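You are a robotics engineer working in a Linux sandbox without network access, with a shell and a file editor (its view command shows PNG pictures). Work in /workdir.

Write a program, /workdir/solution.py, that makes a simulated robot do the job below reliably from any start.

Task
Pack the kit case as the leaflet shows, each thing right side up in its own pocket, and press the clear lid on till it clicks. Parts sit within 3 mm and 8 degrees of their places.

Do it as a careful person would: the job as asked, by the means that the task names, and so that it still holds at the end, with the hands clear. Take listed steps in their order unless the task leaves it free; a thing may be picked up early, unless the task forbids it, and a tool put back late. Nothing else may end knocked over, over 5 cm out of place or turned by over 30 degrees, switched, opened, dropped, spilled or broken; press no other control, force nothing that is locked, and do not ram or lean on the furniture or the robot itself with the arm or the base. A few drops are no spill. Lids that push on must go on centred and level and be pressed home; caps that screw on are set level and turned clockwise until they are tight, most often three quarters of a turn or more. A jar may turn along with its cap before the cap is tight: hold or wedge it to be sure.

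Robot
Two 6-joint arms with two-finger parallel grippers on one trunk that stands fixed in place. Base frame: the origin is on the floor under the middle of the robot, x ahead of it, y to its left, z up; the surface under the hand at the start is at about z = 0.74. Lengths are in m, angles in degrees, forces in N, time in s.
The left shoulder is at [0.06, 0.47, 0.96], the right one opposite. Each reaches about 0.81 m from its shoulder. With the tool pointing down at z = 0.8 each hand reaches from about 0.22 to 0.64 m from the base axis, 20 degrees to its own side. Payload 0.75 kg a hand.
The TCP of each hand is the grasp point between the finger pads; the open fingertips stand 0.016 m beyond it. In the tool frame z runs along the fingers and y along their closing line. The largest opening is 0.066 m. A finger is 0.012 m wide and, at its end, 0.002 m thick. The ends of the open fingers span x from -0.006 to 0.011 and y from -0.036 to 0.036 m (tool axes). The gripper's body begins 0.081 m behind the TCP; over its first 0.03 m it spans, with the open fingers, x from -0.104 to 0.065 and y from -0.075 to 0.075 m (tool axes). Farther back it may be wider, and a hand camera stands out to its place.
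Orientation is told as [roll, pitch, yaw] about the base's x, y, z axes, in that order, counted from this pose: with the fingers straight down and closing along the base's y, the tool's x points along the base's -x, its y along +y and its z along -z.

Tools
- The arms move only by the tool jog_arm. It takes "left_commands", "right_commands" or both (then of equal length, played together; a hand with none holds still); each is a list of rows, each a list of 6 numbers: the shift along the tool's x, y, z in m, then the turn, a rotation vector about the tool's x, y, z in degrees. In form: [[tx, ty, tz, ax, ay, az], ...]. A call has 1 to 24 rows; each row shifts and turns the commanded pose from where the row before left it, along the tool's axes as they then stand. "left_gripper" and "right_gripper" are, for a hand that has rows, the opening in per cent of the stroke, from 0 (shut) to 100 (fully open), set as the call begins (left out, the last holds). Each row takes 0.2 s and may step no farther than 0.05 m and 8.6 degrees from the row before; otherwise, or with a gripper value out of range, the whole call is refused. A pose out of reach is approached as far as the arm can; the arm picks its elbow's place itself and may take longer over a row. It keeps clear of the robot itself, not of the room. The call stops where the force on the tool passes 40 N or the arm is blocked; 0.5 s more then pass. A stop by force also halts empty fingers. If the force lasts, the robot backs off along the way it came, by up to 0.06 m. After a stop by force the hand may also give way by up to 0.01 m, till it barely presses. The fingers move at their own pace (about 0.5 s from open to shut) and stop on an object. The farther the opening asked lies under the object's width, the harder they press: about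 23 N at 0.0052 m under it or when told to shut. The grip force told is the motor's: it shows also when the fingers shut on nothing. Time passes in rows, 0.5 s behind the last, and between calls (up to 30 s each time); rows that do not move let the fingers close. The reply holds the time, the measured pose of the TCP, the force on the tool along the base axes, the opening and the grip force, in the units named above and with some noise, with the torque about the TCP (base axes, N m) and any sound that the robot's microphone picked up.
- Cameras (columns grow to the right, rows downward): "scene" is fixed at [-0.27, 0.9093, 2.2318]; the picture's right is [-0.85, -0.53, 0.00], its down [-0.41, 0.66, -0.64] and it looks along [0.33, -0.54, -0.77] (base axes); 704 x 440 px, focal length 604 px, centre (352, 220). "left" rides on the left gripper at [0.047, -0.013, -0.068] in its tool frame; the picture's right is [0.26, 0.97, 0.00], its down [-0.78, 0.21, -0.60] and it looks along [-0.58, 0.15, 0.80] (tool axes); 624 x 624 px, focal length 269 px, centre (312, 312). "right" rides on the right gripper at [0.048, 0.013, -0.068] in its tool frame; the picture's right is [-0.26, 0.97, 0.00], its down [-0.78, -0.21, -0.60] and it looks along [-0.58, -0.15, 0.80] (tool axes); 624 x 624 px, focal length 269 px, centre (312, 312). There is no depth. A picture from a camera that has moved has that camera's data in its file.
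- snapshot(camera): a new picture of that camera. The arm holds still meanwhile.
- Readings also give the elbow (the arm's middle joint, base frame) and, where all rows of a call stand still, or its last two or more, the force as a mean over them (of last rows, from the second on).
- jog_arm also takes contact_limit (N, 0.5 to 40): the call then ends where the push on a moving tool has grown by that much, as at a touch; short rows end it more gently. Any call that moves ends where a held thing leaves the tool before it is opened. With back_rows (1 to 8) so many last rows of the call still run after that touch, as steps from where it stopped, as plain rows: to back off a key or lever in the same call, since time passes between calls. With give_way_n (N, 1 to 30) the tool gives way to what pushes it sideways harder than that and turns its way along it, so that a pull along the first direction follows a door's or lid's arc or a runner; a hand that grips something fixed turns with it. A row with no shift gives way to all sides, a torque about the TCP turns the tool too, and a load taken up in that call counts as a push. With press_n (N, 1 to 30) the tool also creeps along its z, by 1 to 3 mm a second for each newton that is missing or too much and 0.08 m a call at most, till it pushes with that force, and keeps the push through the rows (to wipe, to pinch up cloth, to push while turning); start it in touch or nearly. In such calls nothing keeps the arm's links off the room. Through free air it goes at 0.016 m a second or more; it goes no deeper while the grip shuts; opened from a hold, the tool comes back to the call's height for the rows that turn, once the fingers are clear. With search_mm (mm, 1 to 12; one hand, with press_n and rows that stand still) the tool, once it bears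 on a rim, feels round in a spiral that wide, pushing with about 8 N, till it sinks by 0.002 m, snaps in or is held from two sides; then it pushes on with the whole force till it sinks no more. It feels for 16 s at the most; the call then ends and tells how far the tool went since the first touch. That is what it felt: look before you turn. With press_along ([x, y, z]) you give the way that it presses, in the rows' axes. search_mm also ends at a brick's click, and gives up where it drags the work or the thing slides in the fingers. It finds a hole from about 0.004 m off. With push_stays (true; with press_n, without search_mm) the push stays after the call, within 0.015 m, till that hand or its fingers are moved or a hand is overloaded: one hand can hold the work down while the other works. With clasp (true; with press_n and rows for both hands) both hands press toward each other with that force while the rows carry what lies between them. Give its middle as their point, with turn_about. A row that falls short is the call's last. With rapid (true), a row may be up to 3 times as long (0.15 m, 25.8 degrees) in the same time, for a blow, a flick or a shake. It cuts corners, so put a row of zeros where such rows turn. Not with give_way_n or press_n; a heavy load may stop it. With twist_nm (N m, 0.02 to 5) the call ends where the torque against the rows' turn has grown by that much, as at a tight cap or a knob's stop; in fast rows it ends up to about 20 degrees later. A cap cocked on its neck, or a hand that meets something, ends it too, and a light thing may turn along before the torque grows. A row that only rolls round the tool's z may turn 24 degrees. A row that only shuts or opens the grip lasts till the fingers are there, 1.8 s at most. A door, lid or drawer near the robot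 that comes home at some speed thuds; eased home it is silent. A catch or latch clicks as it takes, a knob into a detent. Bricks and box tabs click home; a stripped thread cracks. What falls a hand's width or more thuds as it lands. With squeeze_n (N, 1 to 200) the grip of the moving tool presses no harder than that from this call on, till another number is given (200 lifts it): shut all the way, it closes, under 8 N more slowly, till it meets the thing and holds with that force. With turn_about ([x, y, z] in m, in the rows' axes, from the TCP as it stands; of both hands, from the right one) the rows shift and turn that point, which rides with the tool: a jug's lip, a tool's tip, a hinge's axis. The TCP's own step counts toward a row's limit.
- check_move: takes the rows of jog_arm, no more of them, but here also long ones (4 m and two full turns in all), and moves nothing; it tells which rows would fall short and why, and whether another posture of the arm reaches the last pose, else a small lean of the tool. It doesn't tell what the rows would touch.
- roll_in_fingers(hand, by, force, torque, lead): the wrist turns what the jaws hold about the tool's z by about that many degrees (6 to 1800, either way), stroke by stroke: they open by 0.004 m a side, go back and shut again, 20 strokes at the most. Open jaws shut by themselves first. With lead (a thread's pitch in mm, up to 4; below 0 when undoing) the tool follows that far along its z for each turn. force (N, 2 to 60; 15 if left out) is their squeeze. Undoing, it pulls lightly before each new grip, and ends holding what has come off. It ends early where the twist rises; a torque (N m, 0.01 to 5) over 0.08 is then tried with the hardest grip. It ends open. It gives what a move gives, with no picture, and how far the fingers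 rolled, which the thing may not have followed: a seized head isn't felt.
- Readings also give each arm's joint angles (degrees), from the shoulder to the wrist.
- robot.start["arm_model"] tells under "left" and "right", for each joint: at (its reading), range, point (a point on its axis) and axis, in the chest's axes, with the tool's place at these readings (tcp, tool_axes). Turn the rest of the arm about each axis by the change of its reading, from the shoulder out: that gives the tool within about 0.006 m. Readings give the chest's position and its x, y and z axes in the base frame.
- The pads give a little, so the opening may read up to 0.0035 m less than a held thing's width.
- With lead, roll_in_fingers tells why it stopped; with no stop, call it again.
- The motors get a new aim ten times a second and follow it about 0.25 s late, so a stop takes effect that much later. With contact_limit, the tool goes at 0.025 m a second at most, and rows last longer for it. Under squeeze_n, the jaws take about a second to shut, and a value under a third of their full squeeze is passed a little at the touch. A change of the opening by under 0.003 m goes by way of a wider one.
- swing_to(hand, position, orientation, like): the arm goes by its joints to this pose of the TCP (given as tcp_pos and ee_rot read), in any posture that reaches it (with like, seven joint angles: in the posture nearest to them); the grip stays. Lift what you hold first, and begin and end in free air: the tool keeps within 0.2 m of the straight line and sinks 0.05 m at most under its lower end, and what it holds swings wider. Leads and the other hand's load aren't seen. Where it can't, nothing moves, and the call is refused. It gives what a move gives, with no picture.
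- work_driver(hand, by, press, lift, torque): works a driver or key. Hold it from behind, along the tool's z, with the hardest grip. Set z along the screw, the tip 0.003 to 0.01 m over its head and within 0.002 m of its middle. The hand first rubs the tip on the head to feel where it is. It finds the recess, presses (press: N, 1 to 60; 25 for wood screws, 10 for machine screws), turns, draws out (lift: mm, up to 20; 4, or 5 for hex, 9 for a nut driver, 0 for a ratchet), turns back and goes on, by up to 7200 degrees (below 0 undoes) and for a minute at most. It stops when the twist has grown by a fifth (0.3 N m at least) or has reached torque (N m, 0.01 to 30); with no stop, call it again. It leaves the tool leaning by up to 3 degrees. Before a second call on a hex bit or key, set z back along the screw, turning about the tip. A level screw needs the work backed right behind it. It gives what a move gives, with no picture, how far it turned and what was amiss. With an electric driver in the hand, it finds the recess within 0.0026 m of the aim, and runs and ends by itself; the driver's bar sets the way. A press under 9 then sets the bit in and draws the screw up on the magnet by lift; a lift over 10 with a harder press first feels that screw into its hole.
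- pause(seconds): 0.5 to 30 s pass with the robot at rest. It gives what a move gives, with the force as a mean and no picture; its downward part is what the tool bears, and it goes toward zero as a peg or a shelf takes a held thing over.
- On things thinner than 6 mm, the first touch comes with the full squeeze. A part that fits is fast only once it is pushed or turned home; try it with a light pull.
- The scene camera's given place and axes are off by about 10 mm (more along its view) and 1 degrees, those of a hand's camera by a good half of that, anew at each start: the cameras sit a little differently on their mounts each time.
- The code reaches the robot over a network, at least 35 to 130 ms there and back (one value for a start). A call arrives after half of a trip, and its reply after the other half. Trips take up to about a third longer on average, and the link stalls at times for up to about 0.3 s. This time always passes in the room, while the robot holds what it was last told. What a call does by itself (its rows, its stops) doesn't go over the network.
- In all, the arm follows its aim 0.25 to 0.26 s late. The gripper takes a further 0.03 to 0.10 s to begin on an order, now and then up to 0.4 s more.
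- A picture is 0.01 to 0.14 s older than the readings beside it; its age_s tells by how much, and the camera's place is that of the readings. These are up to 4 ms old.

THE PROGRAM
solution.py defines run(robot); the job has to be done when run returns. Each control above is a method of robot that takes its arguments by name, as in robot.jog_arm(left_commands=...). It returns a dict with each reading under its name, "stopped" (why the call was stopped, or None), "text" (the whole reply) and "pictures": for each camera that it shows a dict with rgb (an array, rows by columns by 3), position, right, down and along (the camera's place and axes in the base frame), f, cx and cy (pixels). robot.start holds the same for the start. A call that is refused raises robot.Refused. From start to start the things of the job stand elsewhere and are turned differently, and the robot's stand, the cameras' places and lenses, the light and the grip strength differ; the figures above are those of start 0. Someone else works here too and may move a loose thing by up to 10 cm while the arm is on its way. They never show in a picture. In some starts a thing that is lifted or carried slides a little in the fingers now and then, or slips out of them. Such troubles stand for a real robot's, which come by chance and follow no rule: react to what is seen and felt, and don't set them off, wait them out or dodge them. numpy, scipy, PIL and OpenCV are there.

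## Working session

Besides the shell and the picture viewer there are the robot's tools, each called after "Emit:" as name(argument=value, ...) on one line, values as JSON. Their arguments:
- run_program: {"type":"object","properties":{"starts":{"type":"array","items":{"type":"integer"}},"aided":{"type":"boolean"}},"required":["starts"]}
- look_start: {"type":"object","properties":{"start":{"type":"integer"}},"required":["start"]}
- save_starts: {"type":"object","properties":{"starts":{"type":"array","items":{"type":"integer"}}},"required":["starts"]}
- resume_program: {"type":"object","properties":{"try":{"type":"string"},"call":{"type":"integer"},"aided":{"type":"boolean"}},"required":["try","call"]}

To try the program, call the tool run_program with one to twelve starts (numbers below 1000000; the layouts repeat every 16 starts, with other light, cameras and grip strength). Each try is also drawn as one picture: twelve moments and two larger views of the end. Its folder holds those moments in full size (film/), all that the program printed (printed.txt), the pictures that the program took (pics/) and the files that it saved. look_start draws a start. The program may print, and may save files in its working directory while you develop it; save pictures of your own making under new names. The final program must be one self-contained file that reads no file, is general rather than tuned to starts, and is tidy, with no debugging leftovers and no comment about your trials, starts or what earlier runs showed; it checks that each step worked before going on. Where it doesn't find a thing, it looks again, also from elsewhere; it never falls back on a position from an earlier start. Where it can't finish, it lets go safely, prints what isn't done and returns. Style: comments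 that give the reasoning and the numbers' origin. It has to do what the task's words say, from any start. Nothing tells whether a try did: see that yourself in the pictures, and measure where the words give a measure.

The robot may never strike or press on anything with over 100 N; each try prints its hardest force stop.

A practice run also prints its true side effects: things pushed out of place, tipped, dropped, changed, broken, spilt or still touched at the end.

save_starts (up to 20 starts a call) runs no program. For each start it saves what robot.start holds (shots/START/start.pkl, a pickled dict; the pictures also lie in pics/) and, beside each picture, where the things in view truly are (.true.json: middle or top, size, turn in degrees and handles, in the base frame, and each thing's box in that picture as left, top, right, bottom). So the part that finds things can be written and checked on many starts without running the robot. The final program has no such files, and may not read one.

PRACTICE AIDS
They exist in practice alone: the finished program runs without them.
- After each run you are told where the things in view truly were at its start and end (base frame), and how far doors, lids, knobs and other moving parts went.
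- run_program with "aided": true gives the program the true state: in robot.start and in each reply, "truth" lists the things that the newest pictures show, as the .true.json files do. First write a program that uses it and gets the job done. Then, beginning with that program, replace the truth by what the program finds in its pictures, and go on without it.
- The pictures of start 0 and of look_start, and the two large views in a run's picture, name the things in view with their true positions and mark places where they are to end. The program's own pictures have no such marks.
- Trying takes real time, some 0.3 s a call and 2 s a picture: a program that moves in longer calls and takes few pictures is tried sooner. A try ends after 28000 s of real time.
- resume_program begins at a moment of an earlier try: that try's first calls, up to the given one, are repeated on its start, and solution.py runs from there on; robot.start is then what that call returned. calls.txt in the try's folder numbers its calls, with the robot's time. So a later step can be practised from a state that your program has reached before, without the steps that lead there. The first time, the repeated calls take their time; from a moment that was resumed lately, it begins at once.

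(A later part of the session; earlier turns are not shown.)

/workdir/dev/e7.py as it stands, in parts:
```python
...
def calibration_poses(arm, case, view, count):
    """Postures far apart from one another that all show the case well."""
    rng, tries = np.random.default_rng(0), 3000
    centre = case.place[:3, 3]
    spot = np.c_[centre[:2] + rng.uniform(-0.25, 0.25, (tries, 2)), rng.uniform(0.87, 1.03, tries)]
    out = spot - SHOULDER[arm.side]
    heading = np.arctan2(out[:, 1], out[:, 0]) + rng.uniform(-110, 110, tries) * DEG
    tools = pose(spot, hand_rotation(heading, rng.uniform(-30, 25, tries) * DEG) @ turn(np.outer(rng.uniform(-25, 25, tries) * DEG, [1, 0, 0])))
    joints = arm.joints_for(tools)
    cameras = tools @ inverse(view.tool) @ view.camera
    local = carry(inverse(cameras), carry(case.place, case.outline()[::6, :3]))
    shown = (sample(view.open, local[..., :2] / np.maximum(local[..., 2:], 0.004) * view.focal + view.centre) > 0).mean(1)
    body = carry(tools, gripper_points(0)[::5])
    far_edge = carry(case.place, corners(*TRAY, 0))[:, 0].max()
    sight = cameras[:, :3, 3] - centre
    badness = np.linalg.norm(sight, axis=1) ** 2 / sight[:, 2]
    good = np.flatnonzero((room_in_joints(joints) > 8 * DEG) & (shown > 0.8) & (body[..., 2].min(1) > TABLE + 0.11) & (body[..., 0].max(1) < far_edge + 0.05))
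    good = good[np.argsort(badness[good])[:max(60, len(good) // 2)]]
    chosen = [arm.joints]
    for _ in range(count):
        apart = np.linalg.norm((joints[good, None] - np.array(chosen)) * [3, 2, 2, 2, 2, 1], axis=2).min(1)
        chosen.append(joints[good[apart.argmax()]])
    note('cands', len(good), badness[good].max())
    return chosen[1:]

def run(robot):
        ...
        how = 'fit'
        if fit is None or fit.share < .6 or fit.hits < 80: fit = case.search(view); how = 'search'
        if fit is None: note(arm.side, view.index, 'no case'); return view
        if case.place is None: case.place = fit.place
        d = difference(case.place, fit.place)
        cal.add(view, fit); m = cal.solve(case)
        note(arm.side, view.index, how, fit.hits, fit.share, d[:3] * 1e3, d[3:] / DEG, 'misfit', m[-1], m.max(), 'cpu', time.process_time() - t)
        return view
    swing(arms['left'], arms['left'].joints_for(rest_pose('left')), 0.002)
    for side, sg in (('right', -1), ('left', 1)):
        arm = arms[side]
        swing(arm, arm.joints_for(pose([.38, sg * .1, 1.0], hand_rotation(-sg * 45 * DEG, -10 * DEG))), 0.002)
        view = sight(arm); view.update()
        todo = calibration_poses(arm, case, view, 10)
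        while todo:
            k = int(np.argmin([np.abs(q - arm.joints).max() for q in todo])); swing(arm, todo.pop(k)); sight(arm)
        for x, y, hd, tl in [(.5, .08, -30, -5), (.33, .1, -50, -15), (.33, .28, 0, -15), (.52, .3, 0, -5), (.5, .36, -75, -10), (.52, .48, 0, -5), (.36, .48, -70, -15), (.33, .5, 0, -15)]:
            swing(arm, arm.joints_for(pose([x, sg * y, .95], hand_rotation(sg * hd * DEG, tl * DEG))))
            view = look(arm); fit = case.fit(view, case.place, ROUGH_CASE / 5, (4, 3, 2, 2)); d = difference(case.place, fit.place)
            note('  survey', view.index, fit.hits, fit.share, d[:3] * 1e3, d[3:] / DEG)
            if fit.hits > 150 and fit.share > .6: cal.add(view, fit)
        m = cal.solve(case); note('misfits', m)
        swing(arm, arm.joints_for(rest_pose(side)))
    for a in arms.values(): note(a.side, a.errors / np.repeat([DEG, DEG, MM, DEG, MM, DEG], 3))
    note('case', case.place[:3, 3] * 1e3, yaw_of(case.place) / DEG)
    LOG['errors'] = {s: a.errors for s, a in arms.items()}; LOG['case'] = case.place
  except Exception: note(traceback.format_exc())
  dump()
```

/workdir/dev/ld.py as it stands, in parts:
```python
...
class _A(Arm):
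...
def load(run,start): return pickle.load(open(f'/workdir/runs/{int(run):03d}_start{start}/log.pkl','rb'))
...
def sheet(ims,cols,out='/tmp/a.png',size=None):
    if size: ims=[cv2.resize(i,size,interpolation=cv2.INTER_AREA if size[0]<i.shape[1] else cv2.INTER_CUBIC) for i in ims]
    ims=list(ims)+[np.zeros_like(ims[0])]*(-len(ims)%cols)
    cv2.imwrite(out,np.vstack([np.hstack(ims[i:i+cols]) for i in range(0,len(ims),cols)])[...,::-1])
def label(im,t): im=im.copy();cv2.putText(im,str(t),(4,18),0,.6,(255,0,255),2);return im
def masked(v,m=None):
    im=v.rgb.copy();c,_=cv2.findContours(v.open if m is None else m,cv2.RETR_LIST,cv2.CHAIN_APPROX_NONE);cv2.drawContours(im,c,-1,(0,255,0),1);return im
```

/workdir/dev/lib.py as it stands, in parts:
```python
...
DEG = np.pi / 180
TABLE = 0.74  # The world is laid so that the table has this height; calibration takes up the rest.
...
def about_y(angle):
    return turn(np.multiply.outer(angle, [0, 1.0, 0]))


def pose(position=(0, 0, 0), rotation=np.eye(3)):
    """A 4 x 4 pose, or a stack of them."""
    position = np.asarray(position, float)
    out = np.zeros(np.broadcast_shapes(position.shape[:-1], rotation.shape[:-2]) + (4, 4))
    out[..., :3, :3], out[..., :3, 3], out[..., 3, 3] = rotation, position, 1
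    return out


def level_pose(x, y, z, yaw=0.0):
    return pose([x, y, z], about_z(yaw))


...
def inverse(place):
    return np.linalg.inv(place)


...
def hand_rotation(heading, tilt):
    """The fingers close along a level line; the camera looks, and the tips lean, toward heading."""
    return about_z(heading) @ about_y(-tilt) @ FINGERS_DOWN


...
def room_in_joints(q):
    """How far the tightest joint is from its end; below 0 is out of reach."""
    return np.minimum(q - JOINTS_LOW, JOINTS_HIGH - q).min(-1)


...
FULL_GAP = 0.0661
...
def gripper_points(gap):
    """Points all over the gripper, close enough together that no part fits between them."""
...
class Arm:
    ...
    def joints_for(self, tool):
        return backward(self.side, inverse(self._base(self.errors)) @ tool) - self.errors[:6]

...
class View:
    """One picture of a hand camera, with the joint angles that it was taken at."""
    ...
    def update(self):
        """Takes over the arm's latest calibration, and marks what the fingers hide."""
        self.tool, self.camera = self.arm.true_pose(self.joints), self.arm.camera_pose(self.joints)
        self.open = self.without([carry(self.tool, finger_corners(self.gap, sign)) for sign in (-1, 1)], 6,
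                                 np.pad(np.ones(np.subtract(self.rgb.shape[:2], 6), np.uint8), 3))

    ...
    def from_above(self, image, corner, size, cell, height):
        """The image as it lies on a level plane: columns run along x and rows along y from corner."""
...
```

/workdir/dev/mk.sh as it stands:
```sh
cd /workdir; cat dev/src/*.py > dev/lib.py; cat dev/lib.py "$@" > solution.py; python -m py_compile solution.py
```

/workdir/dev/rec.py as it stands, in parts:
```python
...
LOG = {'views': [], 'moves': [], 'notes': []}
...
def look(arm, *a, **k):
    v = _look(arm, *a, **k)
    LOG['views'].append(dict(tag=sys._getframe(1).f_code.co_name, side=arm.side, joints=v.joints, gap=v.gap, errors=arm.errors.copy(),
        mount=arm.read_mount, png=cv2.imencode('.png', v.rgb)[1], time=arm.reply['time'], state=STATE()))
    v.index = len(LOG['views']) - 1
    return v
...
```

View /tmp/a.png

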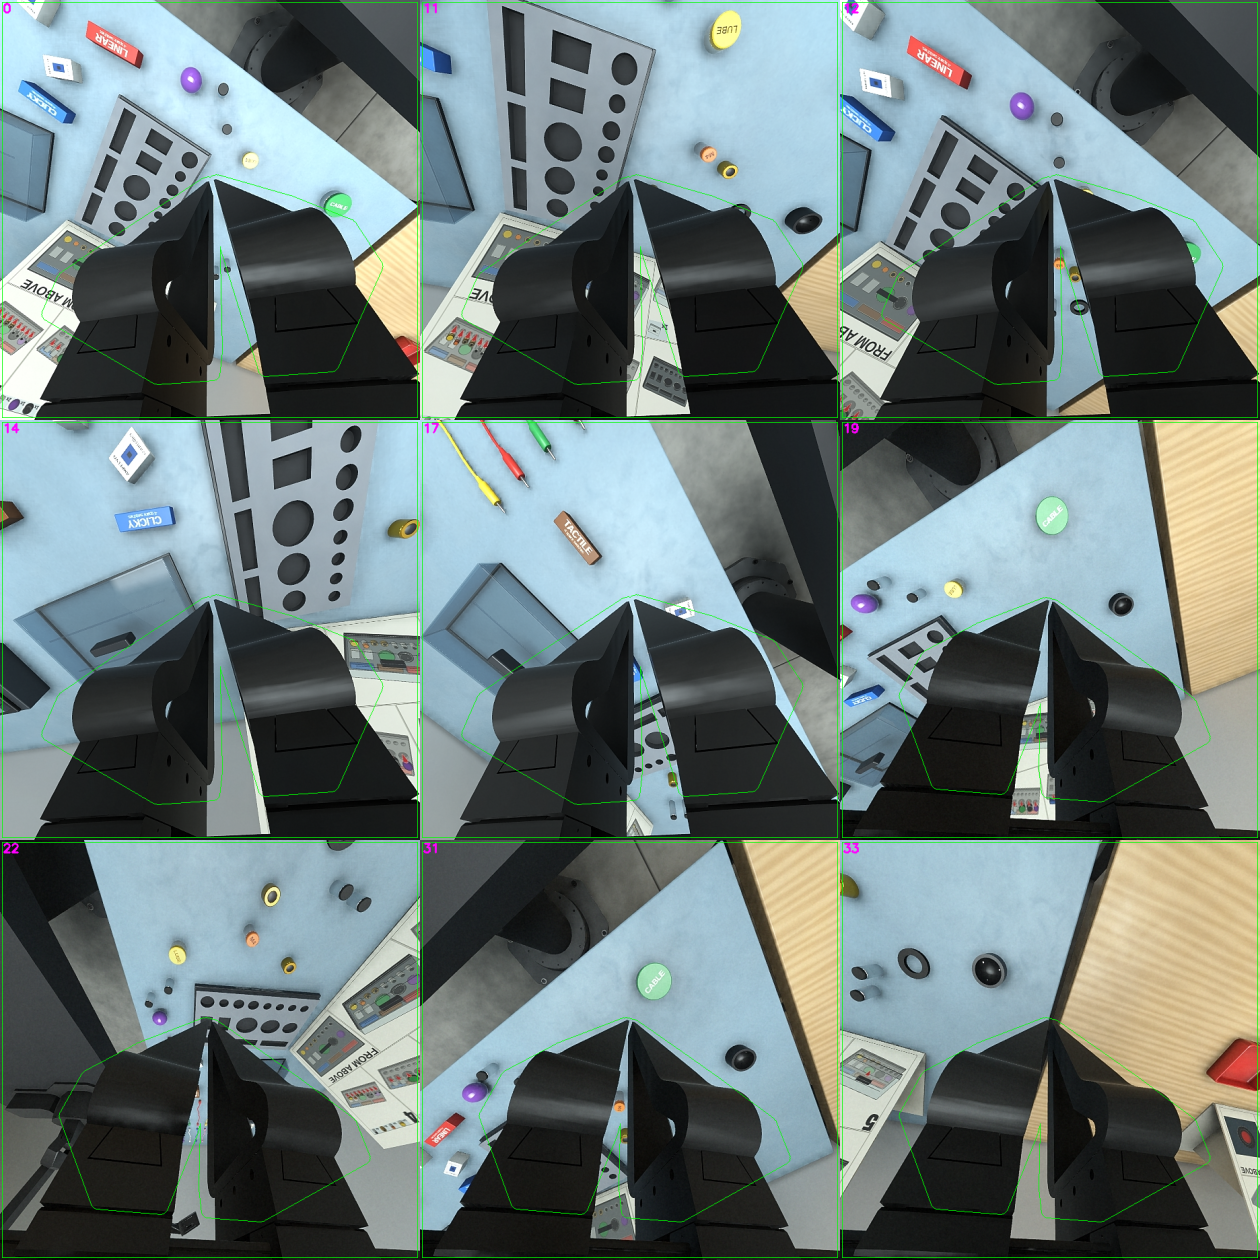

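```bash
cd /workdir; cat >> dev/ld.py <<'E'
def old(run,tags,L):
    out=[]
    for l in pickle.load(open(f'/workdir/runs/{run:03d}_start0/log.pkl','rb')):
        if l['tag'] in tags:
            m=[d['mount'] for d in L['views'] if d['side']==l['h']][0]
            out.append(View(_A(l['h'],m,L['errors'][l['h']]),l['pic'],l['rd'][l['h']+'_finger_gap']))
    return out
E
python - <<'E'
import sys;sys.path.insert(0,'dev')
from ld import *
L=load(11,0)
V=old(4,['leaf'],L)
ims=[label(masked(v),i) for i,v in enumerate(V[:4])]
for im in ims:
    for k in range(0,624,100): im[k,::6]=(255,0,0);im[::6,k]=(255,0,0)
sheet(ims,2)
E
```

```text
(no output)
```

View /tmp/a.png

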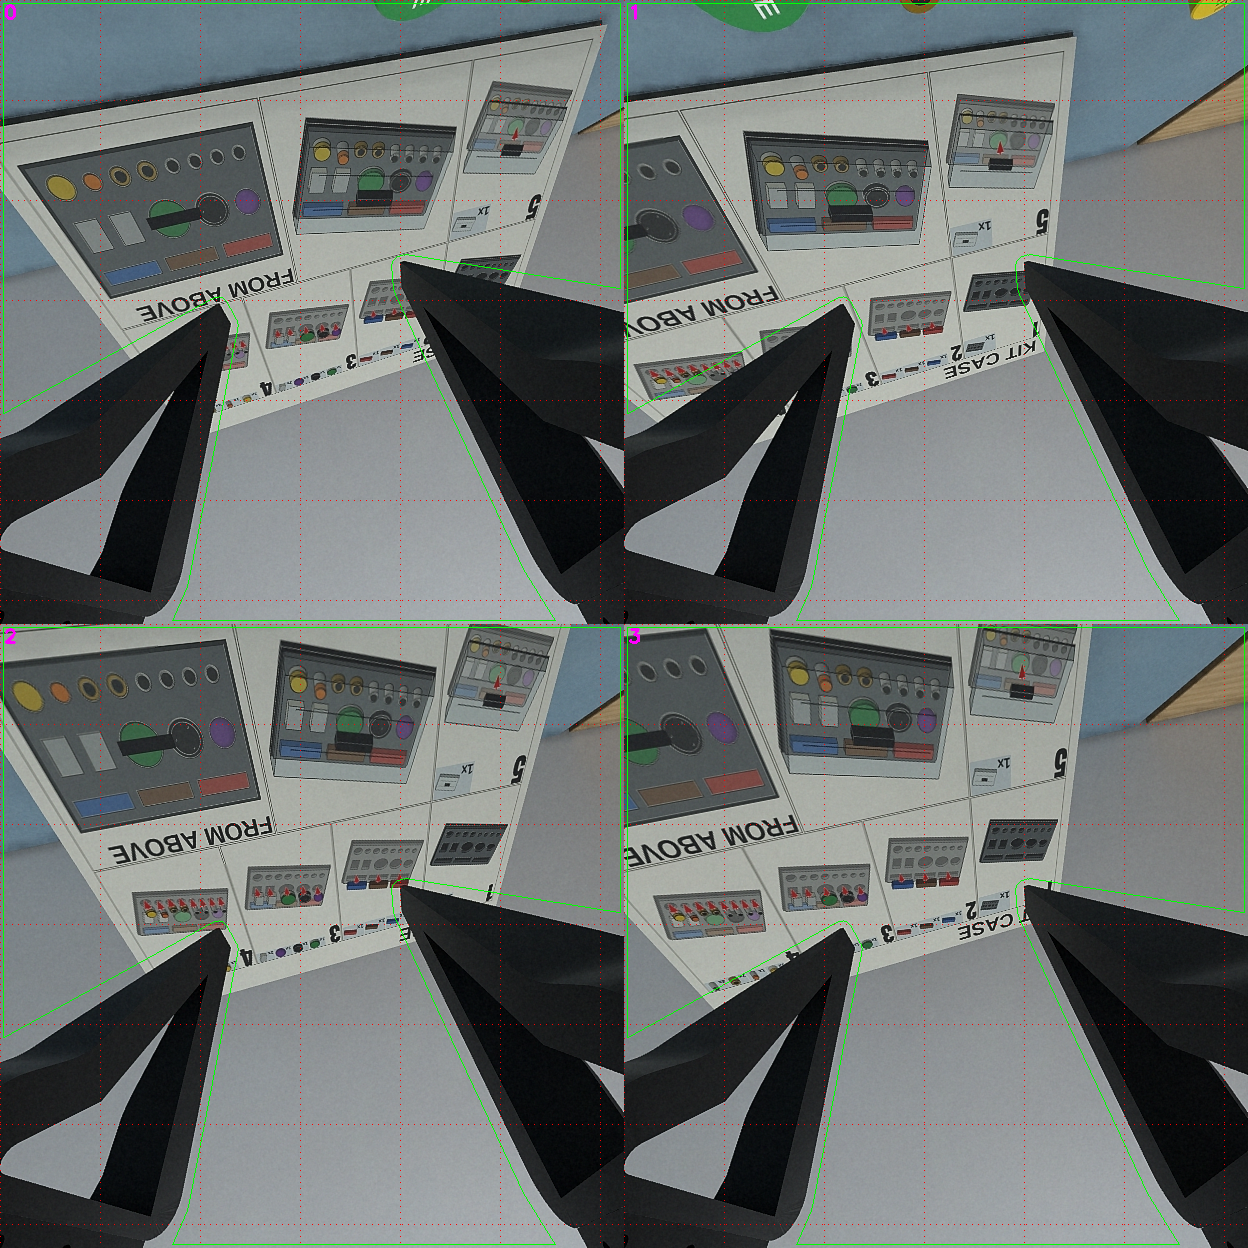

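```bash
cd /workdir; python - <<'E'
import sys;sys.path.insert(0,'dev')
from ld import *
L=load(11,0)
V=old(4,['leaf'],L)
obs=[(0,'b',0,121),(0,'b',300,73),(0,'b',607,27),(0,'l',607,27),(0,'l',536,240),(0,'r',122,328),(0,'t',212,432),(0,'t',445,358),
(1,'b',452,37),(1,'l',452,37),(1,'b',0,103),(1,'l',421,351),(1,'t',421,351),(1,'t',230,408),(2,'r',0,96),(2,'r',150,343),(2,'t',225,370),(2,'t',420,316),(2,'l',568,0),(2,'l',505,245),(3,'r',0,290),(3,'r',90,382),(3,'l',467,0)]
def f(x):
    P=level_pose(x[0],x[1],TABLE+x[6],x[2])@pose([0,0,0],about_y(x[3]));o=[]
    for i,k,u,v in obs:
        C=inverse(P)@V[i].camera;d=C[:3,:3]@[(u-311.5)/269.1,(v-311.5)/269.1,1];p=C[:3,3]-d*C[0,3]/d[0]
        o.append({'b':p[2],'t':p[2]-x[5],'l':p[1]-x[4]/2,'r':p[1]+x[4]/2}[k]*1e3)
    return np.r_[o,(x[6]-.003)*1e3]
r=least_squares(f,[.63,0,0,.3,.4,.28,0]);print(r.x*[1e3,1e3,57.3,57.3,1e3,1e3,1e3],r.fun)
E
```

```text
[629.45 -51.2   -2.84  29.21 410.38 295.24   5.58] [-0.95 -0.71  1.33  2.43  0.    3.29 -2.09  4.76  0.79  0.81  1.79  0.68  1.44 -6.11  1.16  1.69  0.09  1.91 -1.5  -2.37 -5.56 -0.57 -0.05  2.58]
```

```bash
cd /workdir; python - <<'E'
import sys;sys.path.insert(0,'dev')
from ld import *
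L=load(11,0)
v0={'right':old(4,['leaf'],L)[0],'left':old(4,['parts'],L)[0]}
S=[(.30,.10,-60,-8),(.44,.08,-10,0),(.34,.30,-10,-10),(.36,.52,10,-10),(.57,.52,20,-5),(.56,.32,-20,-5),(.63,.20,-15,15)]
cov=0
for side,sg in(('left',1),('right',-1)):
    v=v0[side];v.arm.errors=np.zeros(18)
    for x,y,h,t in S:
        v.joints=v.arm.joints_for(pose([x,sg*y,.94],hand_rotation(sg*h*DEG,t*DEG)));v.update();print(round(room_in_joints(v.joints)/DEG),end=' ')
        m=v.from_above(v.open,[.15,-.75],(14,28),.05,.76);g=np.indices((14,28)).T*.05+[.15,-.75]
        cov=cov+m*(np.linalg.norm(g-v.camera[:2,3],axis=2)<.26)
print();print(cov.T[::-1,::-1])
E
```

```text
37 25 45 45 30 27 -7 37 25 45 45 30 27 -7 
[[0 0 0 0 0 0 0 1 1 1 1 0 0 0 1 1 1 1 0 0 0 0 0 0 0 0 0 0]
 [1 1 1 0 1 2 2 2 1 1 1 0 0 0 1 1 1 2 2 2 1 0 1 1 1 0 0 0]
 [1 1 1 0 2 3 2 2 2 1 1 1 2 1 1 1 2 2 2 3 2 0 1 1 1 1 0 0]
 [1 1 2 1 3 3 3 2 1 1 1 1 2 1 1 1 1 2 2 3 3 1 2 1 1 1 1 0]
 [1 2 2 2 2 3 3 2 1 2 2 2 4 2 2 2 1 2 3 3 2 2 2 2 1 0 0 0]
 [2 3 3 2 2 3 2 2 1 2 2 1 2 1 2 2 1 2 2 3 2 2 3 3 2 1 1 1]
 [2 3 3 2 2 2 3 3 4 3 2 2 0 2 2 3 4 3 3 2 2 2 3 3 2 2 1 1]
 [2 2 2 1 2 2 5 4 4 4 2 4 4 4 2 4 4 4 5 2 2 1 2 2 2 2 1 0]
 [2 1 2 1 2 2 4 3 2 2 3 4 4 4 3 2 2 3 4 2 2 1 2 1 2 1 1 0]
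 [1 1 2 2 2 2 3 3 3 3 4 5 4 5 4 3 3 3 3 2 2 2 2 1 1 1 1 1]
 [1 2 2 2 2 2 1 2 2 2 2 2 2 2 2 2 2 2 1 2 2 2 2 2 1 1 1 1]
 [1 1 2 2 1 1 1 1 2 2 2 1 0 1 2 2 2 1 1 1 1 2 2 1 1 1 1 0]
 [1 1 1 1 1 1 1 0 0 1 1 1 2 1 1 1 0 0 1 1 1 1 1 1 1 1 1 0]
 [0 0 0 0 0 0 0 0 0 0 1 2 2 2 1 0 0 0 0 0 0 0 0 0 0 1 0 0]]
```

```bash
cd /workdir; python - <<'E'
s=open('dev/e7.py').read()
s=s.replace(", 0.002)",")").replace("gripper_points(0)","gripper_points(FULL_GAP)")
s=s.replace("[(.5, .08, -30, -5), (.33, .1, -50, -15), (.33, .28, 0, -15), (.52, .3, 0, -5), (.5, .36, -75, -10), (.52, .48, 0, -5), (.36, .48, -70, -15), (.33, .5, 0, -15)]","[(.30,.10,-60,-8), (.44,.08,-10,0), (.58,.16,-15,18), (.58,.32,-10,0), (.58,.52,20,0), (.32,.30,0,-10), (.36,.52,10,-10)]").replace("sg * y, .95]","sg * y, .94]")
s=s.replace("[.38, sg * .1, 1.0], hand_rotation(-sg * 45 * DEG, -10 * DEG)","[.42, sg * .12, 1.0], hand_rotation(-sg * 45 * DEG, 0)")
s=s.replace("            view = look(arm); fit","            view = look(arm); LOG['views'][-1]['tag'] = 'survey'; fit")
s=s.replace("    LOG['errors'] =","    LOG['scene'] = robot.snapshot(camera='scene')\n    LOG['errors'] =")
open('dev/e7.py','w').write(s)
E
sh dev/mk.sh dev/rec.py dev/e7.py
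```

```text
(no output)
```

Emit:
run_program(starts=[33,34,35,36,38,39,40,41,42,43,44,45], aided=true)

```text
start 33: the program ran to its end; ended at 128 s after 80 calls; force stops 0; side effects: none; picture: runs/012_start33/film.png
truly, at the start (base frame, m): kit case middle [0.418, 0.03, 0.751], turned -90.0 degrees; red switch box middle [0.337, -0.303, 0.751], turned -178.0 degrees; brown switch box middle [0.368, -0.163, 0.751], turned -28.0 degrees; blue switch box middle [0.273, -0.003, 0.751], turned 125.0 degrees; white controller pack middle [0.318, -0.236, 0.751], turned -102.0 degrees; white controller pack middle [0.311, -0.399, 0.751], turned -1.0 degrees; purple ball middle [0.57, 0.363, 0.757], turned 133.0 degrees; black ball seat middle [0.354, 0.264, 0.751], turned 111.0 degrees; cable tin middle [0.565, -0.076, 0.752], turned -94.0 degrees; tenting leg middle [0.475, 0.363, 0.757], turned 48.0 degrees; tenting leg middle [0.456, 0.277, 0.757], turned 128.0 degrees; tenting leg middle [0.43, 0.21, 0.757], turned -146.0 degrees; tenting leg middle [0.324, 0.193, 0.757], turned -164.0 degrees; brass knob middle [0.256, 0.125, 0.751], turned 36.0 degrees; brass knob middle [0.241, 0.255, 0.751], turned 124.0 degrees; screw vial middle [0.536, 0.199, 0.76], turned 50.0 degrees
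truly, at the end (base frame, m): kit case middle [0.418, 0.03, 0.751], turned -90.0 degrees; red switch box middle [0.337, -0.303, 0.751], turned -178.0 degrees; brown switch box middle [0.368, -0.163, 0.751], turned -28.0 degrees; blue switch box middle [0.273, -0.003, 0.751], turned 125.0 degrees; white controller pack middle [0.318, -0.236, 0.751], turned -102.0 degrees; white controller pack middle [0.311, -0.399, 0.751], turned -1.0 degrees; purple ball middle [0.57, 0.363, 0.757], turned 133.0 degrees; black ball seat middle [0.354, 0.264, 0.751], turned 111.0 degrees; cable tin middle [0.565, -0.076, 0.752], turned -94.0 degrees; tenting leg middle [0.475, 0.363, 0.757], turned 48.0 degrees; tenting leg middle [0.456, 0.277, 0.757], turned 128.0 degrees; tenting leg middle [0.43, 0.21, 0.757], turned -146.0 degrees; tenting leg middle [0.324, 0.193, 0.757], turned -164.0 degrees; brass knob middle [0.256, 0.125, 0.751], turned 36.0 degrees; brass knob middle [0.241, 0.255, 0.751], turned 124.0 degrees; screw vial middle [0.536, 0.199, 0.76], turned 50.0 degrees

start 34: the program ran to its end; ended at 125 s after 80 calls; force stops 0; side effects: none; picture: runs/012_start34/film.png
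truly, at the start (base frame, m): kit case middle [0.488, -0.063, 0.751], turned -173.0 degrees; red switch box middle [0.445, -0.419, 0.751], turned -95.0 degrees; brown switch box middle [0.387, -0.508, 0.751], turned 109.0 degrees; blue switch box middle [0.456, -0.225, 0.751], turned -84.0 degrees; white controller pack middle [0.436, -0.341, 0.751], turned 59.0 degrees; white controller pack middle [0.359, -0.283, 0.751], turned -32.0 degrees; purple ball middle [0.617, 0.292, 0.757], turned -141.0 degrees; black ball seat middle [0.687, 0.348, 0.751], turned 38.0 degrees; cable tin middle [0.473, 0.373, 0.752], turned 159.0 degrees; tenting leg middle [0.422, 0.086, 0.757], turned 9.0 degrees; tenting leg middle [0.398, 0.172, 0.757], turned 144.0 degrees; tenting leg middle [0.573, 0.115, 0.757], turned -107.0 degrees; tenting leg middle [0.324, 0.346, 0.757], turned 23.0 degrees; brass knob middle [0.473, 0.26, 0.751], turned -163.0 degrees; brass knob middle [0.544, 0.285, 0.751], turned 27.0 degrees; screw vial middle [0.555, 0.22, 0.76], turned -91.0 degrees
truly, at the end (base frame, m): kit case middle [0.488, -0.063, 0.751], turned -173.0 degrees; red switch box middle [0.445, -0.419, 0.751], turned -95.0 degrees; brown switch box middle [0.387, -0.508, 0.751], turned 109.0 degrees; blue switch box middle [0.456, -0.225, 0.751], turned -84.0 degrees; white controller pack middle [0.436, -0.341, 0.751], turned 59.0 degrees; white controller pack middle [0.359, -0.283, 0.751], turned -32.0 degrees; purple ball middle [0.617, 0.292, 0.757], turned -141.0 degrees; black ball seat middle [0.687, 0.348, 0.751], turned 38.0 degrees; cable tin middle [0.473, 0.373, 0.752], turned 159.0 degrees; tenting leg middle [0.422, 0.086, 0.757], turned 9.0 degrees; tenting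 leg middle [0.398, 0.172, 0.757], turned 144.0 degrees; tenting leg middle [0.573, 0.115, 0.757], turned -107.0 degrees; tenting leg middle [0.324, 0.346, 0.757], turned 23.0 degrees; brass knob middle [0.473, 0.26, 0.751], turned -163.0 degrees; brass knob middle [0.544, 0.285, 0.751], turned 27.0 degrees; screw vial middle [0.555, 0.22, 0.76], turned -91.0 degrees

start 35: the program ran to its end; ended at 124 s after 79 calls; force stops 0; side effects: none; picture: runs/012_start35/film.png
truly, at the start (base frame, m): kit case middle [0.487, -0.122, 0.751], turned 1.0 degrees; red switch box middle [0.454, -0.398, 0.751], turned -10.0 degrees; brown switch box middle [0.432, -0.509, 0.751], turned -14.0 degrees; blue switch box middle [0.445, -0.455, 0.751], turned 11.0 degrees; white controller pack middle [0.41, -0.309, 0.751], turned -45.0 degrees; white controller pack middle [0.353, -0.272, 0.751], turned 0.0 degrees; purple ball middle [0.676, 0.297, 0.757], turned -69.0 degrees; black ball seat middle [0.422, 0.216, 0.751], turned -112.0 degrees; cable tin middle [0.388, 0.328, 0.752], turned -99.0 degrees; tenting leg middle [0.492, 0.265, 0.757], turned 68.0 degrees; tenting leg middle [0.572, 0.143, 0.757], turned 151.0 degrees; tenting leg middle [0.651, 0.101, 0.757], turned -158.0 degrees; tenting leg middle [0.366, 0.136, 0.757], turned -156.0 degrees; brass knob middle [0.485, 0.196, 0.751], turned -115.0 degrees; brass knob middle [0.747, 0.228, 0.751], turned 42.0 degrees; screw vial middle [0.651, 0.16, 0.76], turned 62.0 degrees
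truly, at the end (base frame, m): kit case middle [0.487, -0.122, 0.751], turned 1.0 degrees; red switch box middle [0.454, -0.398, 0.751], turned -10.0 degrees; brown switch box middle [0.432, -0.509, 0.751], turned -14.0 degrees; blue switch box middle [0.445, -0.455, 0.751], turned 11.0 degrees; white controller pack middle [0.41, -0.309, 0.751], turned -45.0 degrees; white controller pack middle [0.353, -0.272, 0.751], turned 0.0 degrees; purple ball middle [0.676, 0.297, 0.757], turned -69.0 degrees; black ball seat middle [0.422, 0.216, 0.751], turned -112.0 degrees; cable tin middle [0.388, 0.328, 0.752], turned -99.0 degrees; tenting leg middle [0.492, 0.265, 0.757], turned 68.0 degrees; tenting leg middle [0.572, 0.143, 0.757], turned 151.0 degrees; tenting leg middle [0.651, 0.101, 0.757], turned -158.0 degrees; tenting leg middle [0.366, 0.136, 0.757], turned -156.0 degrees; brass knob middle [0.485, 0.196, 0.751], turned -115.0 degrees; brass knob middle [0.747, 0.228, 0.751], turned 42.0 degrees; screw vial middle [0.651, 0.16, 0.76], turned 62.0 degrees

start 36: the program ran to its end; ended at 136 s after 81 calls; force stops 0; side effects: none; picture: runs/012_start36/film.png
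truly, at the start (base frame, m): kit case middle [0.454, -0.071, 0.751], turned -8.0 degrees; red switch box middle [0.319, -0.236, 0.751], turned 177.0 degrees; brown switch box middle [0.384, -0.501, 0.751], turned 113.0 degrees; blue switch box middle [0.514, -0.257, 0.751], turned 24.0 degrees; white controller pack middle [0.293, -0.31, 0.751], turned 6.0 degrees; white controller pack middle [0.372, -0.364, 0.751], turned 70.0 degrees; purple ball middle [0.379, 0.235, 0.757], turned -154.0 degrees; black ball seat middle [0.644, 0.241, 0.751], turned 76.0 degrees; cable tin middle [0.424, 0.335, 0.752], turned 119.0 degrees; tenting leg middle [0.484, 0.079, 0.757], turned 50.0 degrees; tenting leg middle [0.371, 0.109, 0.757], turned 160.0 degrees; tenting leg middle [0.561, 0.399, 0.757], turned 100.0 degrees; tenting leg middle [0.575, 0.218, 0.757], turned 127.0 degrees; brass knob middle [0.256, 0.025, 0.751], turned -97.0 degrees; brass knob middle [0.345, 0.181, 0.751], turned 95.0 degrees; screw vial middle [0.327, 0.271, 0.76], turned -83.0 degrees
truly, at the end (base frame, m): kit case middle [0.454, -0.071, 0.751], turned -8.0 degrees; red switch box middle [0.319, -0.236, 0.751], turned 177.0 degrees; brown switch box middle [0.384, -0.501, 0.751], turned 113.0 degrees; blue switch box middle [0.514, -0.257, 0.751], turned 24.0 degrees; white controller pack middle [0.293, -0.31, 0.751], turned 6.0 degrees; white controller pack middle [0.372, -0.364, 0.751], turned 70.0 degrees; purple ball middle [0.379, 0.235, 0.757], turned -154.0 degrees; black ball seat middle [0.644, 0.241, 0.751], turned 76.0 degrees; cable tin middle [0.424, 0.335, 0.752], turned 119.0 degrees; tenting leg middle [0.484, 0.079, 0.757], turned 50.0 degrees; tenting leg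 middle [0.371, 0.109, 0.757], turned 160.0 degrees; tenting leg middle [0.561, 0.399, 0.757], turned 100.0 degrees; tenting leg middle [0.575, 0.218, 0.757], turned 127.0 degrees; brass knob middle [0.256, 0.025, 0.751], turned -97.0 degrees; brass knob middle [0.345, 0.181, 0.751], turned 95.0 degrees; screw vial middle [0.327, 0.271, 0.76], turned -83.0 degrees

start 38: the program ran to its end; ended at 121 s after 79 calls; force stops 0; side effects: none; picture: runs/012_start38/film.png
truly, at the start (base frame, m): kit case middle [0.463, -0.073, 0.751], turned -83.0 degrees; red switch box middle [0.351, -0.406, 0.751], turned 130.0 degrees; brown switch box middle [0.395, -0.564, 0.751], turned -109.0 degrees; blue switch box middle [0.292, -0.201, 0.751], turned 114.0 degrees; white controller pack middle [0.461, -0.347, 0.751], turned -173.0 degrees; white controller pack middle [0.425, -0.277, 0.751], turned 171.0 degrees; purple ball middle [0.388, 0.242, 0.757], turned 152.0 degrees; black ball seat middle [0.474, 0.134, 0.751], turned 68.0 degrees; cable tin middle [0.376, 0.171, 0.752], turned 97.0 degrees; tenting leg middle [0.601, 0.078, 0.757], turned -103.0 degrees; tenting leg middle [0.301, 0.04, 0.757], turned 34.0 degrees; tenting leg middle [0.334, -0.091, 0.757], turned 173.0 degrees; tenting leg middle [0.321, 0.266, 0.757], turned -124.0 degrees; brass knob middle [0.404, 0.109, 0.751], turned -94.0 degrees; brass knob middle [0.608, 0.028, 0.751], turned 42.0 degrees; screw vial middle [0.588, 0.269, 0.76], turned 54.0 degrees
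truly, at the end (base frame, m): kit case middle [0.463, -0.073, 0.751], turned -83.0 degrees; red switch box middle [0.351, -0.406, 0.751], turned 130.0 degrees; brown switch box middle [0.395, -0.564, 0.751], turned -109.0 degrees; blue switch box middle [0.292, -0.201, 0.751], turned 114.0 degrees; white controller pack middle [0.461, -0.347, 0.751], turned -173.0 degrees; white controller pack middle [0.425, -0.277, 0.751], turned 171.0 degrees; cable tin middle [0.376, 0.171, 0.752], turned 97.0 degrees; tenting leg middle [0.601, 0.078, 0.757], turned -103.0 degrees; tenting leg middle [0.301, 0.04, 0.757], turned 34.0 degrees; tenting leg middle [0.321, 0.266, 0.757], turned -124.0 degrees; brass knob middle [0.404, 0.109, 0.751], turned -94.0 degrees; screw vial middle [0.588, 0.269, 0.76], turned 54.0 degrees; lube pot middle [0.292, -0.009, 0.754], turned -92.0 degrees; clear lid middle [0.603, -0.429, 0.775], turned -84.0 degrees; orange plug middle [0.318, -0.649, 0.746], turned -2.0 degrees; green plug middle [0.368, -0.649, 0.746], turned -2.0 degrees

start 39: the program ran to its end; ended at 134 s after 80 calls; force stops 0; side effects: none; picture: runs/012_start39/film.png
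truly, at the start (base frame, m): kit case middle [0.403, -0.07, 0.751], turned 4.0 degrees; red switch box middle [0.423, -0.275, 0.751], turned 108.0 degrees; brown switch box middle [0.563, -0.229, 0.751], turned -165.0 degrees; blue switch box middle [0.305, -0.213, 0.751], turned 177.0 degrees; white controller pack middle [0.304, -0.28, 0.751], turned -126.0 degrees; white controller pack middle [0.273, -0.507, 0.751], turned -162.0 degrees; purple ball middle [0.595, 0.192, 0.757], turned 48.0 degrees; black ball seat middle [0.547, 0.307, 0.751], turned -49.0 degrees; cable tin middle [0.522, 0.086, 0.752], turned -80.0 degrees; tenting leg middle [0.231, -0.094, 0.757], turned -71.0 degrees; tenting leg middle [0.319, 0.251, 0.757], turned 53.0 degrees; tenting leg middle [0.296, 0.164, 0.757], turned 70.0 degrees; tenting leg middle [0.249, 0.062, 0.757], turned 135.0 degrees; brass knob middle [0.372, 0.319, 0.751], turned 27.0 degrees; brass knob middle [0.478, 0.286, 0.751], turned 169.0 degrees; screw vial middle [0.422, 0.196, 0.76], turned -41.0 degrees
truly, at the end (base frame, m): kit case middle [0.403, -0.07, 0.751], turned 4.0 degrees; red switch box middle [0.423, -0.275, 0.751], turned 108.0 degrees; brown switch box middle [0.563, -0.229, 0.751], turned -165.0 degrees; blue switch box middle [0.305, -0.213, 0.751], turned 177.0 degrees; white controller pack middle [0.304, -0.28, 0.751], turned -126.0 degrees; white controller pack middle [0.273, -0.507, 0.751], turned -162.0 degrees; purple ball middle [0.595, 0.192, 0.757], turned 48.0 degrees; black ball seat middle [0.547, 0.307, 0.751], turned -49.0 degrees; cable tin middle [0.522, 0.086, 0.752], turned -80.0 degrees; tenting leg middle [0.231, -0.094, 0.757], turned -71.0 degrees; tenting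 leg middle [0.319, 0.251, 0.757], turned 53.0 degrees; tenting leg middle [0.296, 0.164, 0.757], turned 70.0 degrees; tenting leg middle [0.249, 0.062, 0.757], turned 135.0 degrees; brass knob middle [0.372, 0.319, 0.751], turned 27.0 degrees; brass knob middle [0.478, 0.286, 0.751], turned 169.0 degrees; screw vial middle [0.422, 0.196, 0.76], turned -41.0 degrees

start 40: the program ran to its end; ended at 126 s after 80 calls; force stops 0; side effects: none; picture: runs/012_start40/film.png
truly, at the start (base frame, m): kit case middle [0.475, -0.044, 0.751], turned -88.0 degrees; red switch box middle [0.311, -0.128, 0.751], turned -72.0 degrees; brown switch box middle [0.354, -0.477, 0.751], turned 12.0 degrees; blue switch box middle [0.606, -0.178, 0.751], turned 99.0 degrees; white controller pack middle [0.42, -0.222, 0.751], turned 18.0 degrees; white controller pack middle [0.34, -0.333, 0.751], turned 56.0 degrees; purple ball middle [0.565, 0.162, 0.757], turned 53.0 degrees; black ball seat middle [0.451, 0.383, 0.751], turned -177.0 degrees; cable tin middle [0.723, 0.245, 0.752], turned 124.0 degrees; tenting leg middle [0.616, 0.211, 0.757], turned 130.0 degrees; tenting leg middle [0.5, 0.326, 0.757], turned 110.0 degrees; tenting leg middle [0.604, 0.032, 0.757], turned 34.0 degrees; tenting leg middle [0.288, 0.305, 0.757], turned -160.0 degrees; brass knob middle [0.388, 0.296, 0.751], turned 109.0 degrees; brass knob middle [0.492, 0.274, 0.751], turned -162.0 degrees; screw vial middle [0.442, 0.265, 0.76], turned -132.0 degrees
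truly, at the end (base frame, m): kit case middle [0.475, -0.044, 0.751], turned -88.0 degrees; red switch box middle [0.311, -0.128, 0.751], turned -72.0 degrees; brown switch box middle [0.354, -0.477, 0.751], turned 12.0 degrees; blue switch box middle [0.606, -0.178, 0.751], turned 99.0 degrees; white controller pack middle [0.42, -0.222, 0.751], turned 18.0 degrees; white controller pack middle [0.34, -0.333, 0.751], turned 56.0 degrees; purple ball middle [0.565, 0.162, 0.757], turned 53.0 degrees; black ball seat middle [0.451, 0.383, 0.751], turned -177.0 degrees; cable tin middle [0.723, 0.245, 0.752], turned 124.0 degrees; tenting leg middle [0.616, 0.211, 0.757], turned 130.0 degrees; tenting leg middle [0.5, 0.326, 0.757], turned 110.0 degrees; tenting leg middle [0.604, 0.032, 0.757], turned 34.0 degrees; tenting leg middle [0.288, 0.305, 0.757], turned -160.0 degrees; brass knob middle [0.388, 0.296, 0.751], turned 109.0 degrees; brass knob middle [0.492, 0.274, 0.751], turned -162.0 degrees; screw vial middle [0.442, 0.265, 0.76], turned -132.0 degrees

start 41: the program ran to its end; ended at 134 s after 80 calls; force stops 0; side effects: none; picture: runs/012_start41/film.png
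truly, at the start (base frame, m): kit case middle [0.408, 0.038, 0.751], turned -97.0 degrees; red switch box middle [0.343, -0.279, 0.751], turned -85.0 degrees; brown switch box middle [0.428, -0.395, 0.751], turned -55.0 degrees; blue switch box middle [0.252, -0.314, 0.751], turned -86.0 degrees; white controller pack middle [0.273, -0.191, 0.751], turned -122.0 degrees; white controller pack middle [0.506, -0.161, 0.751], turned 87.0 degrees; purple ball middle [0.675, 0.387, 0.757], turned 128.0 degrees; cable tin middle [0.561, -0.067, 0.752], turned -79.0 degrees; tenting leg middle [0.314, 0.271, 0.757], turned 163.0 degrees; tenting leg middle [0.23, 0.124, 0.757], turned -154.0 degrees; tenting leg middle [0.256, 0.423, 0.757], turned 40.0 degrees; tenting leg middle [0.453, 0.228, 0.757], turned 94.0 degrees; brass knob middle [0.349, 0.339, 0.751], turned 76.0 degrees; brass knob middle [0.251, 0.165, 0.751], turned -89.0 degrees; screw vial middle [0.398, 0.241, 0.76], turned -29.0 degrees; lube pot middle [0.531, 0.251, 0.754], turned -107.0 degrees
truly, at the end (base frame, m): kit case middle [0.408, 0.038, 0.751], turned -97.0 degrees; red switch box middle [0.343, -0.279, 0.751], turned -85.0 degrees; brown switch box middle [0.428, -0.395, 0.751], turned -55.0 degrees; blue switch box middle [0.252, -0.314, 0.751], turned -86.0 degrees; white controller pack middle [0.273, -0.191, 0.751], turned -122.0 degrees; white controller pack middle [0.506, -0.161, 0.751], turned 87.0 degrees; purple ball middle [0.675, 0.387, 0.757], turned 128.0 degrees; black ball seat middle [0.494, 0.464, 0.751], turned -152.0 degrees; cable tin middle [0.561, -0.067, 0.752], turned -79.0 degrees; tenting leg middle [0.314, 0.271, 0.757], turned 163.0 degrees; tenting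 leg middle [0.23, 0.124, 0.757], turned -154.0 degrees; tenting leg middle [0.256, 0.423, 0.757], turned 40.0 degrees; tenting leg middle [0.453, 0.228, 0.757], turned 94.0 degrees; brass knob middle [0.349, 0.339, 0.751], turned 76.0 degrees; brass knob middle [0.251, 0.165, 0.751], turned -89.0 degrees; screw vial middle [0.398, 0.241, 0.76], turned -29.0 degrees

start 42: the program ran to its end; ended at 128 s after 79 calls; force stops 0; side effects: none; picture: runs/012_start42/film.png
truly, at the start (base frame, m): kit case middle [0.406, -0.127, 0.751], turned -92.0 degrees; red switch box middle [0.262, -0.181, 0.751], turned -97.0 degrees; brown switch box middle [0.348, -0.564, 0.751], turned -83.0 degrees; blue switch box middle [0.378, -0.383, 0.751], turned 145.0 degrees; white controller pack middle [0.263, -0.348, 0.751], turned -109.0 degrees; white controller pack middle [0.31, -0.452, 0.751], turned -115.0 degrees; purple ball middle [0.37, 0.202, 0.757], turned 137.0 degrees; black ball seat middle [0.479, 0.086, 0.751], turned 26.0 degrees; cable tin middle [0.583, -0.107, 0.752], turned 170.0 degrees; tenting leg middle [0.413, 0.301, 0.757], turned -110.0 degrees; tenting leg middle [0.365, 0.294, 0.757], turned 101.0 degrees; tenting leg middle [0.551, 0.225, 0.757], turned -82.0 degrees; tenting leg middle [0.313, 0.323, 0.757], turned -5.0 degrees; brass knob middle [0.559, 0.183, 0.751], turned 57.0 degrees; brass knob middle [0.316, 0.112, 0.751], turned 160.0 degrees; screw vial middle [0.274, 0.072, 0.76], turned 96.0 degrees
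truly, at the end (base frame, m): kit case middle [0.406, -0.127, 0.751], turned -92.0 degrees; red switch box middle [0.262, -0.181, 0.751], turned -97.0 degrees; brown switch box middle [0.348, -0.564, 0.751], turned -83.0 degrees; blue switch box middle [0.378, -0.383, 0.751], turned 145.0 degrees; white controller pack middle [0.263, -0.348, 0.751], turned -109.0 degrees; white controller pack middle [0.31, -0.452, 0.751], turned -115.0 degrees; purple ball middle [0.37, 0.202, 0.757], turned 137.0 degrees; black ball seat middle [0.479, 0.086, 0.751], turned 26.0 degrees; cable tin middle [0.583, -0.107, 0.752], turned 170.0 degrees; tenting leg middle [0.413, 0.301, 0.757], turned -110.0 degrees; tenting leg middle [0.365, 0.294, 0.757], turned 101.0 degrees; tenting leg middle [0.551, 0.225, 0.757], turned -82.0 degrees; tenting leg middle [0.313, 0.323, 0.757], turned -5.0 degrees; brass knob middle [0.559, 0.183, 0.751], turned 57.0 degrees; brass knob middle [0.316, 0.112, 0.751], turned 160.0 degrees; screw vial middle [0.274, 0.072, 0.76], turned 96.0 degrees

start 43: the program ran to its end; ended at 130 s after 79 calls; force stops 0; side effects: none; picture: runs/012_start43/film.png
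truly, at the start (base frame, m): kit case middle [0.402, -0.098, 0.751], turned 175.0 degrees; red switch box middle [0.331, -0.413, 0.751], turned -76.0 degrees; brown switch box middle [0.263, -0.53, 0.751], turned 78.0 degrees; blue switch box middle [0.381, -0.248, 0.751], turned -147.0 degrees; white controller pack middle [0.244, -0.33, 0.751], turned 53.0 degrees; white controller pack middle [0.273, -0.438, 0.751], turned 123.0 degrees; purple ball middle [0.564, 0.132, 0.757], turned 16.0 degrees; black ball seat middle [0.335, 0.141, 0.751], turned 6.0 degrees; cable tin middle [0.481, 0.066, 0.752], turned -50.0 degrees; tenting leg middle [0.697, 0.207, 0.757], turned 139.0 degrees; tenting leg middle [0.628, 0.194, 0.757], turned 140.0 degrees; tenting leg middle [0.4, 0.108, 0.757], turned -46.0 degrees; tenting leg middle [0.277, 0.17, 0.757], turned 93.0 degrees; brass knob middle [0.34, 0.239, 0.751], turned -120.0 degrees; brass knob middle [0.64, 0.323, 0.751], turned 32.0 degrees; screw vial middle [0.413, 0.191, 0.76], turned -78.0 degrees
truly, at the end (base frame, m): kit case middle [0.402, -0.098, 0.751], turned 175.0 degrees; red switch box middle [0.331, -0.413, 0.751], turned -76.0 degrees; brown switch box middle [0.263, -0.53, 0.751], turned 78.0 degrees; blue switch box middle [0.381, -0.248, 0.751], turned -147.0 degrees; white controller pack middle [0.244, -0.33, 0.751], turned 53.0 degrees; white controller pack middle [0.273, -0.438, 0.751], turned 123.0 degrees; purple ball middle [0.564, 0.132, 0.757], turned 16.0 degrees; black ball seat middle [0.335, 0.141, 0.751], turned 6.0 degrees; cable tin middle [0.481, 0.066, 0.752], turned -50.0 degrees; tenting leg middle [0.697, 0.207, 0.757], turned 139.0 degrees; tenting leg middle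 [0.628, 0.194, 0.757], turned 140.0 degrees; tenting leg middle [0.4, 0.108, 0.757], turned -46.0 degrees; tenting leg middle [0.277, 0.17, 0.757], turned 93.0 degrees; brass knob middle [0.34, 0.239, 0.751], turned -120.0 degrees; brass knob middle [0.64, 0.323, 0.751], turned 32.0 degrees; screw vial middle [0.413, 0.191, 0.76], turned -78.0 degrees

start 44: the program ran to its end; ended at 122 s after 79 calls; force stops 0; side effects: none; picture: runs/012_start44/film.png
truly, at the start (base frame, m): kit case middle [0.41, -0.114, 0.751], turned -90.0 degrees; red switch box middle [0.339, -0.306, 0.751], turned -87.0 degrees; brown switch box middle [0.566, -0.195, 0.751], turned -165.0 degrees; blue switch box middle [0.334, -0.426, 0.751], turned 87.0 degrees; white controller pack middle [0.28, -0.249, 0.751], turned -71.0 degrees; white controller pack middle [0.27, -0.409, 0.751], turned -179.0 degrees; purple ball middle [0.33, 0.24, 0.757], turned 88.0 degrees; black ball seat middle [0.334, 0.324, 0.751], turned 37.0 degrees; cable tin middle [0.643, 0.226, 0.752], turned 24.0 degrees; tenting leg middle [0.338, 0.054, 0.757], turned 34.0 degrees; tenting leg middle [0.226, 0.25, 0.757], turned -22.0 degrees; tenting leg middle [0.449, 0.137, 0.757], turned 169.0 degrees; tenting leg middle [0.259, 0.068, 0.757], turned -176.0 degrees; brass knob middle [0.46, 0.379, 0.751], turned -134.0 degrees; brass knob middle [0.603, -0.037, 0.751], turned 178.0 degrees; screw vial middle [0.4, 0.221, 0.76], turned -156.0 degrees
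truly, at the end (base frame, m): kit case middle [0.41, -0.114, 0.751], turned -90.0 degrees; red switch box middle [0.339, -0.306, 0.751], turned -87.0 degrees; brown switch box middle [0.566, -0.195, 0.751], turned -165.0 degrees; blue switch box middle [0.334, -0.426, 0.751], turned 87.0 degrees; white controller pack middle [0.28, -0.249, 0.751], turned -71.0 degrees; white controller pack middle [0.27, -0.409, 0.751], turned -179.0 degrees; black ball seat middle [0.334, 0.324, 0.751], turned 37.0 degrees; cable tin middle [0.643, 0.226, 0.752], turned 24.0 degrees; tenting leg middle [0.338, 0.054, 0.757], turned 34.0 degrees; tenting leg middle [0.226, 0.25, 0.757], turned -22.0 degrees; tenting leg middle [0.259, 0.068, 0.757], turned -176.0 degrees; brass knob middle [0.46, 0.379, 0.751], turned -134.0 degrees; brass knob middle [0.603, -0.037, 0.751], turned 178.0 degrees; clear lid middle [0.56, -0.416, 0.775], turned 2.0 degrees; green plug middle [0.318, -0.599, 0.746], turned -2.0 degrees; orange plug middle [0.268, -0.599, 0.746], turned -2.0 degrees

start 45: the program ran to its end; ended at 125 s after 78 calls; force stops 0; side effects: none; picture: runs/012_start45/film.png
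truly, at the start (base frame, m): kit case middle [0.468, -0.12, 0.751], turned -90.0 degrees; red switch box middle [0.388, -0.305, 0.751], turned 88.0 degrees; brown switch box middle [0.309, -0.56, 0.751], turned -112.0 degrees; blue switch box middle [0.618, -0.189, 0.751], turned -65.0 degrees; white controller pack middle [0.367, -0.457, 0.751], turned 96.0 degrees; white controller pack middle [0.384, -0.525, 0.751], turned 110.0 degrees; purple ball middle [0.71, 0.279, 0.757], turned 137.0 degrees; black ball seat middle [0.454, 0.239, 0.751], turned -178.0 degrees; cable tin middle [0.332, 0.13, 0.752], turned 67.0 degrees; tenting leg middle [0.383, 0.046, 0.757], turned 49.0 degrees; tenting leg middle [0.624, 0.113, 0.757], turned 148.0 degrees; tenting leg middle [0.32, 0.247, 0.757], turned -128.0 degrees; tenting leg middle [0.602, 0.056, 0.757], turned 162.0 degrees; brass knob middle [0.522, 0.077, 0.751], turned -15.0 degrees; brass knob middle [0.627, -0.021, 0.751], turned 114.0 degrees; screw vial middle [0.292, 0.033, 0.76], turned 67.0 degrees
truly, at the end (base frame, m): kit case middle [0.468, -0.12, 0.751], turned -90.0 degrees; red switch box middle [0.388, -0.305, 0.751], turned 88.0 degrees; brown switch box middle [0.309, -0.56, 0.751], turned -112.0 degrees; blue switch box middle [0.618, -0.189, 0.751], turned -65.0 degrees; white controller pack middle [0.367, -0.457, 0.751], turned 96.0 degrees; white controller pack middle [0.384, -0.525, 0.751], turned 110.0 degrees; purple ball middle [0.71, 0.279, 0.757], turned 137.0 degrees; black ball seat middle [0.454, 0.239, 0.751], turned -178.0 degrees; cable tin middle [0.332, 0.13, 0.752], turned 67.0 degrees; tenting leg middle [0.383, 0.046, 0.757], turned 49.0 degrees; tenting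 leg middle [0.624, 0.113, 0.757], turned 148.0 degrees; tenting leg middle [0.32, 0.247, 0.757], turned -128.0 degrees; tenting leg middle [0.602, 0.056, 0.757], turned 162.0 degrees; brass knob middle [0.522, 0.077, 0.751], turned -15.0 degrees; brass knob middle [0.627, -0.021, 0.751], turned 114.0 degrees; screw vial middle [0.292, 0.033, 0.76], turned 67.0 degrees
```

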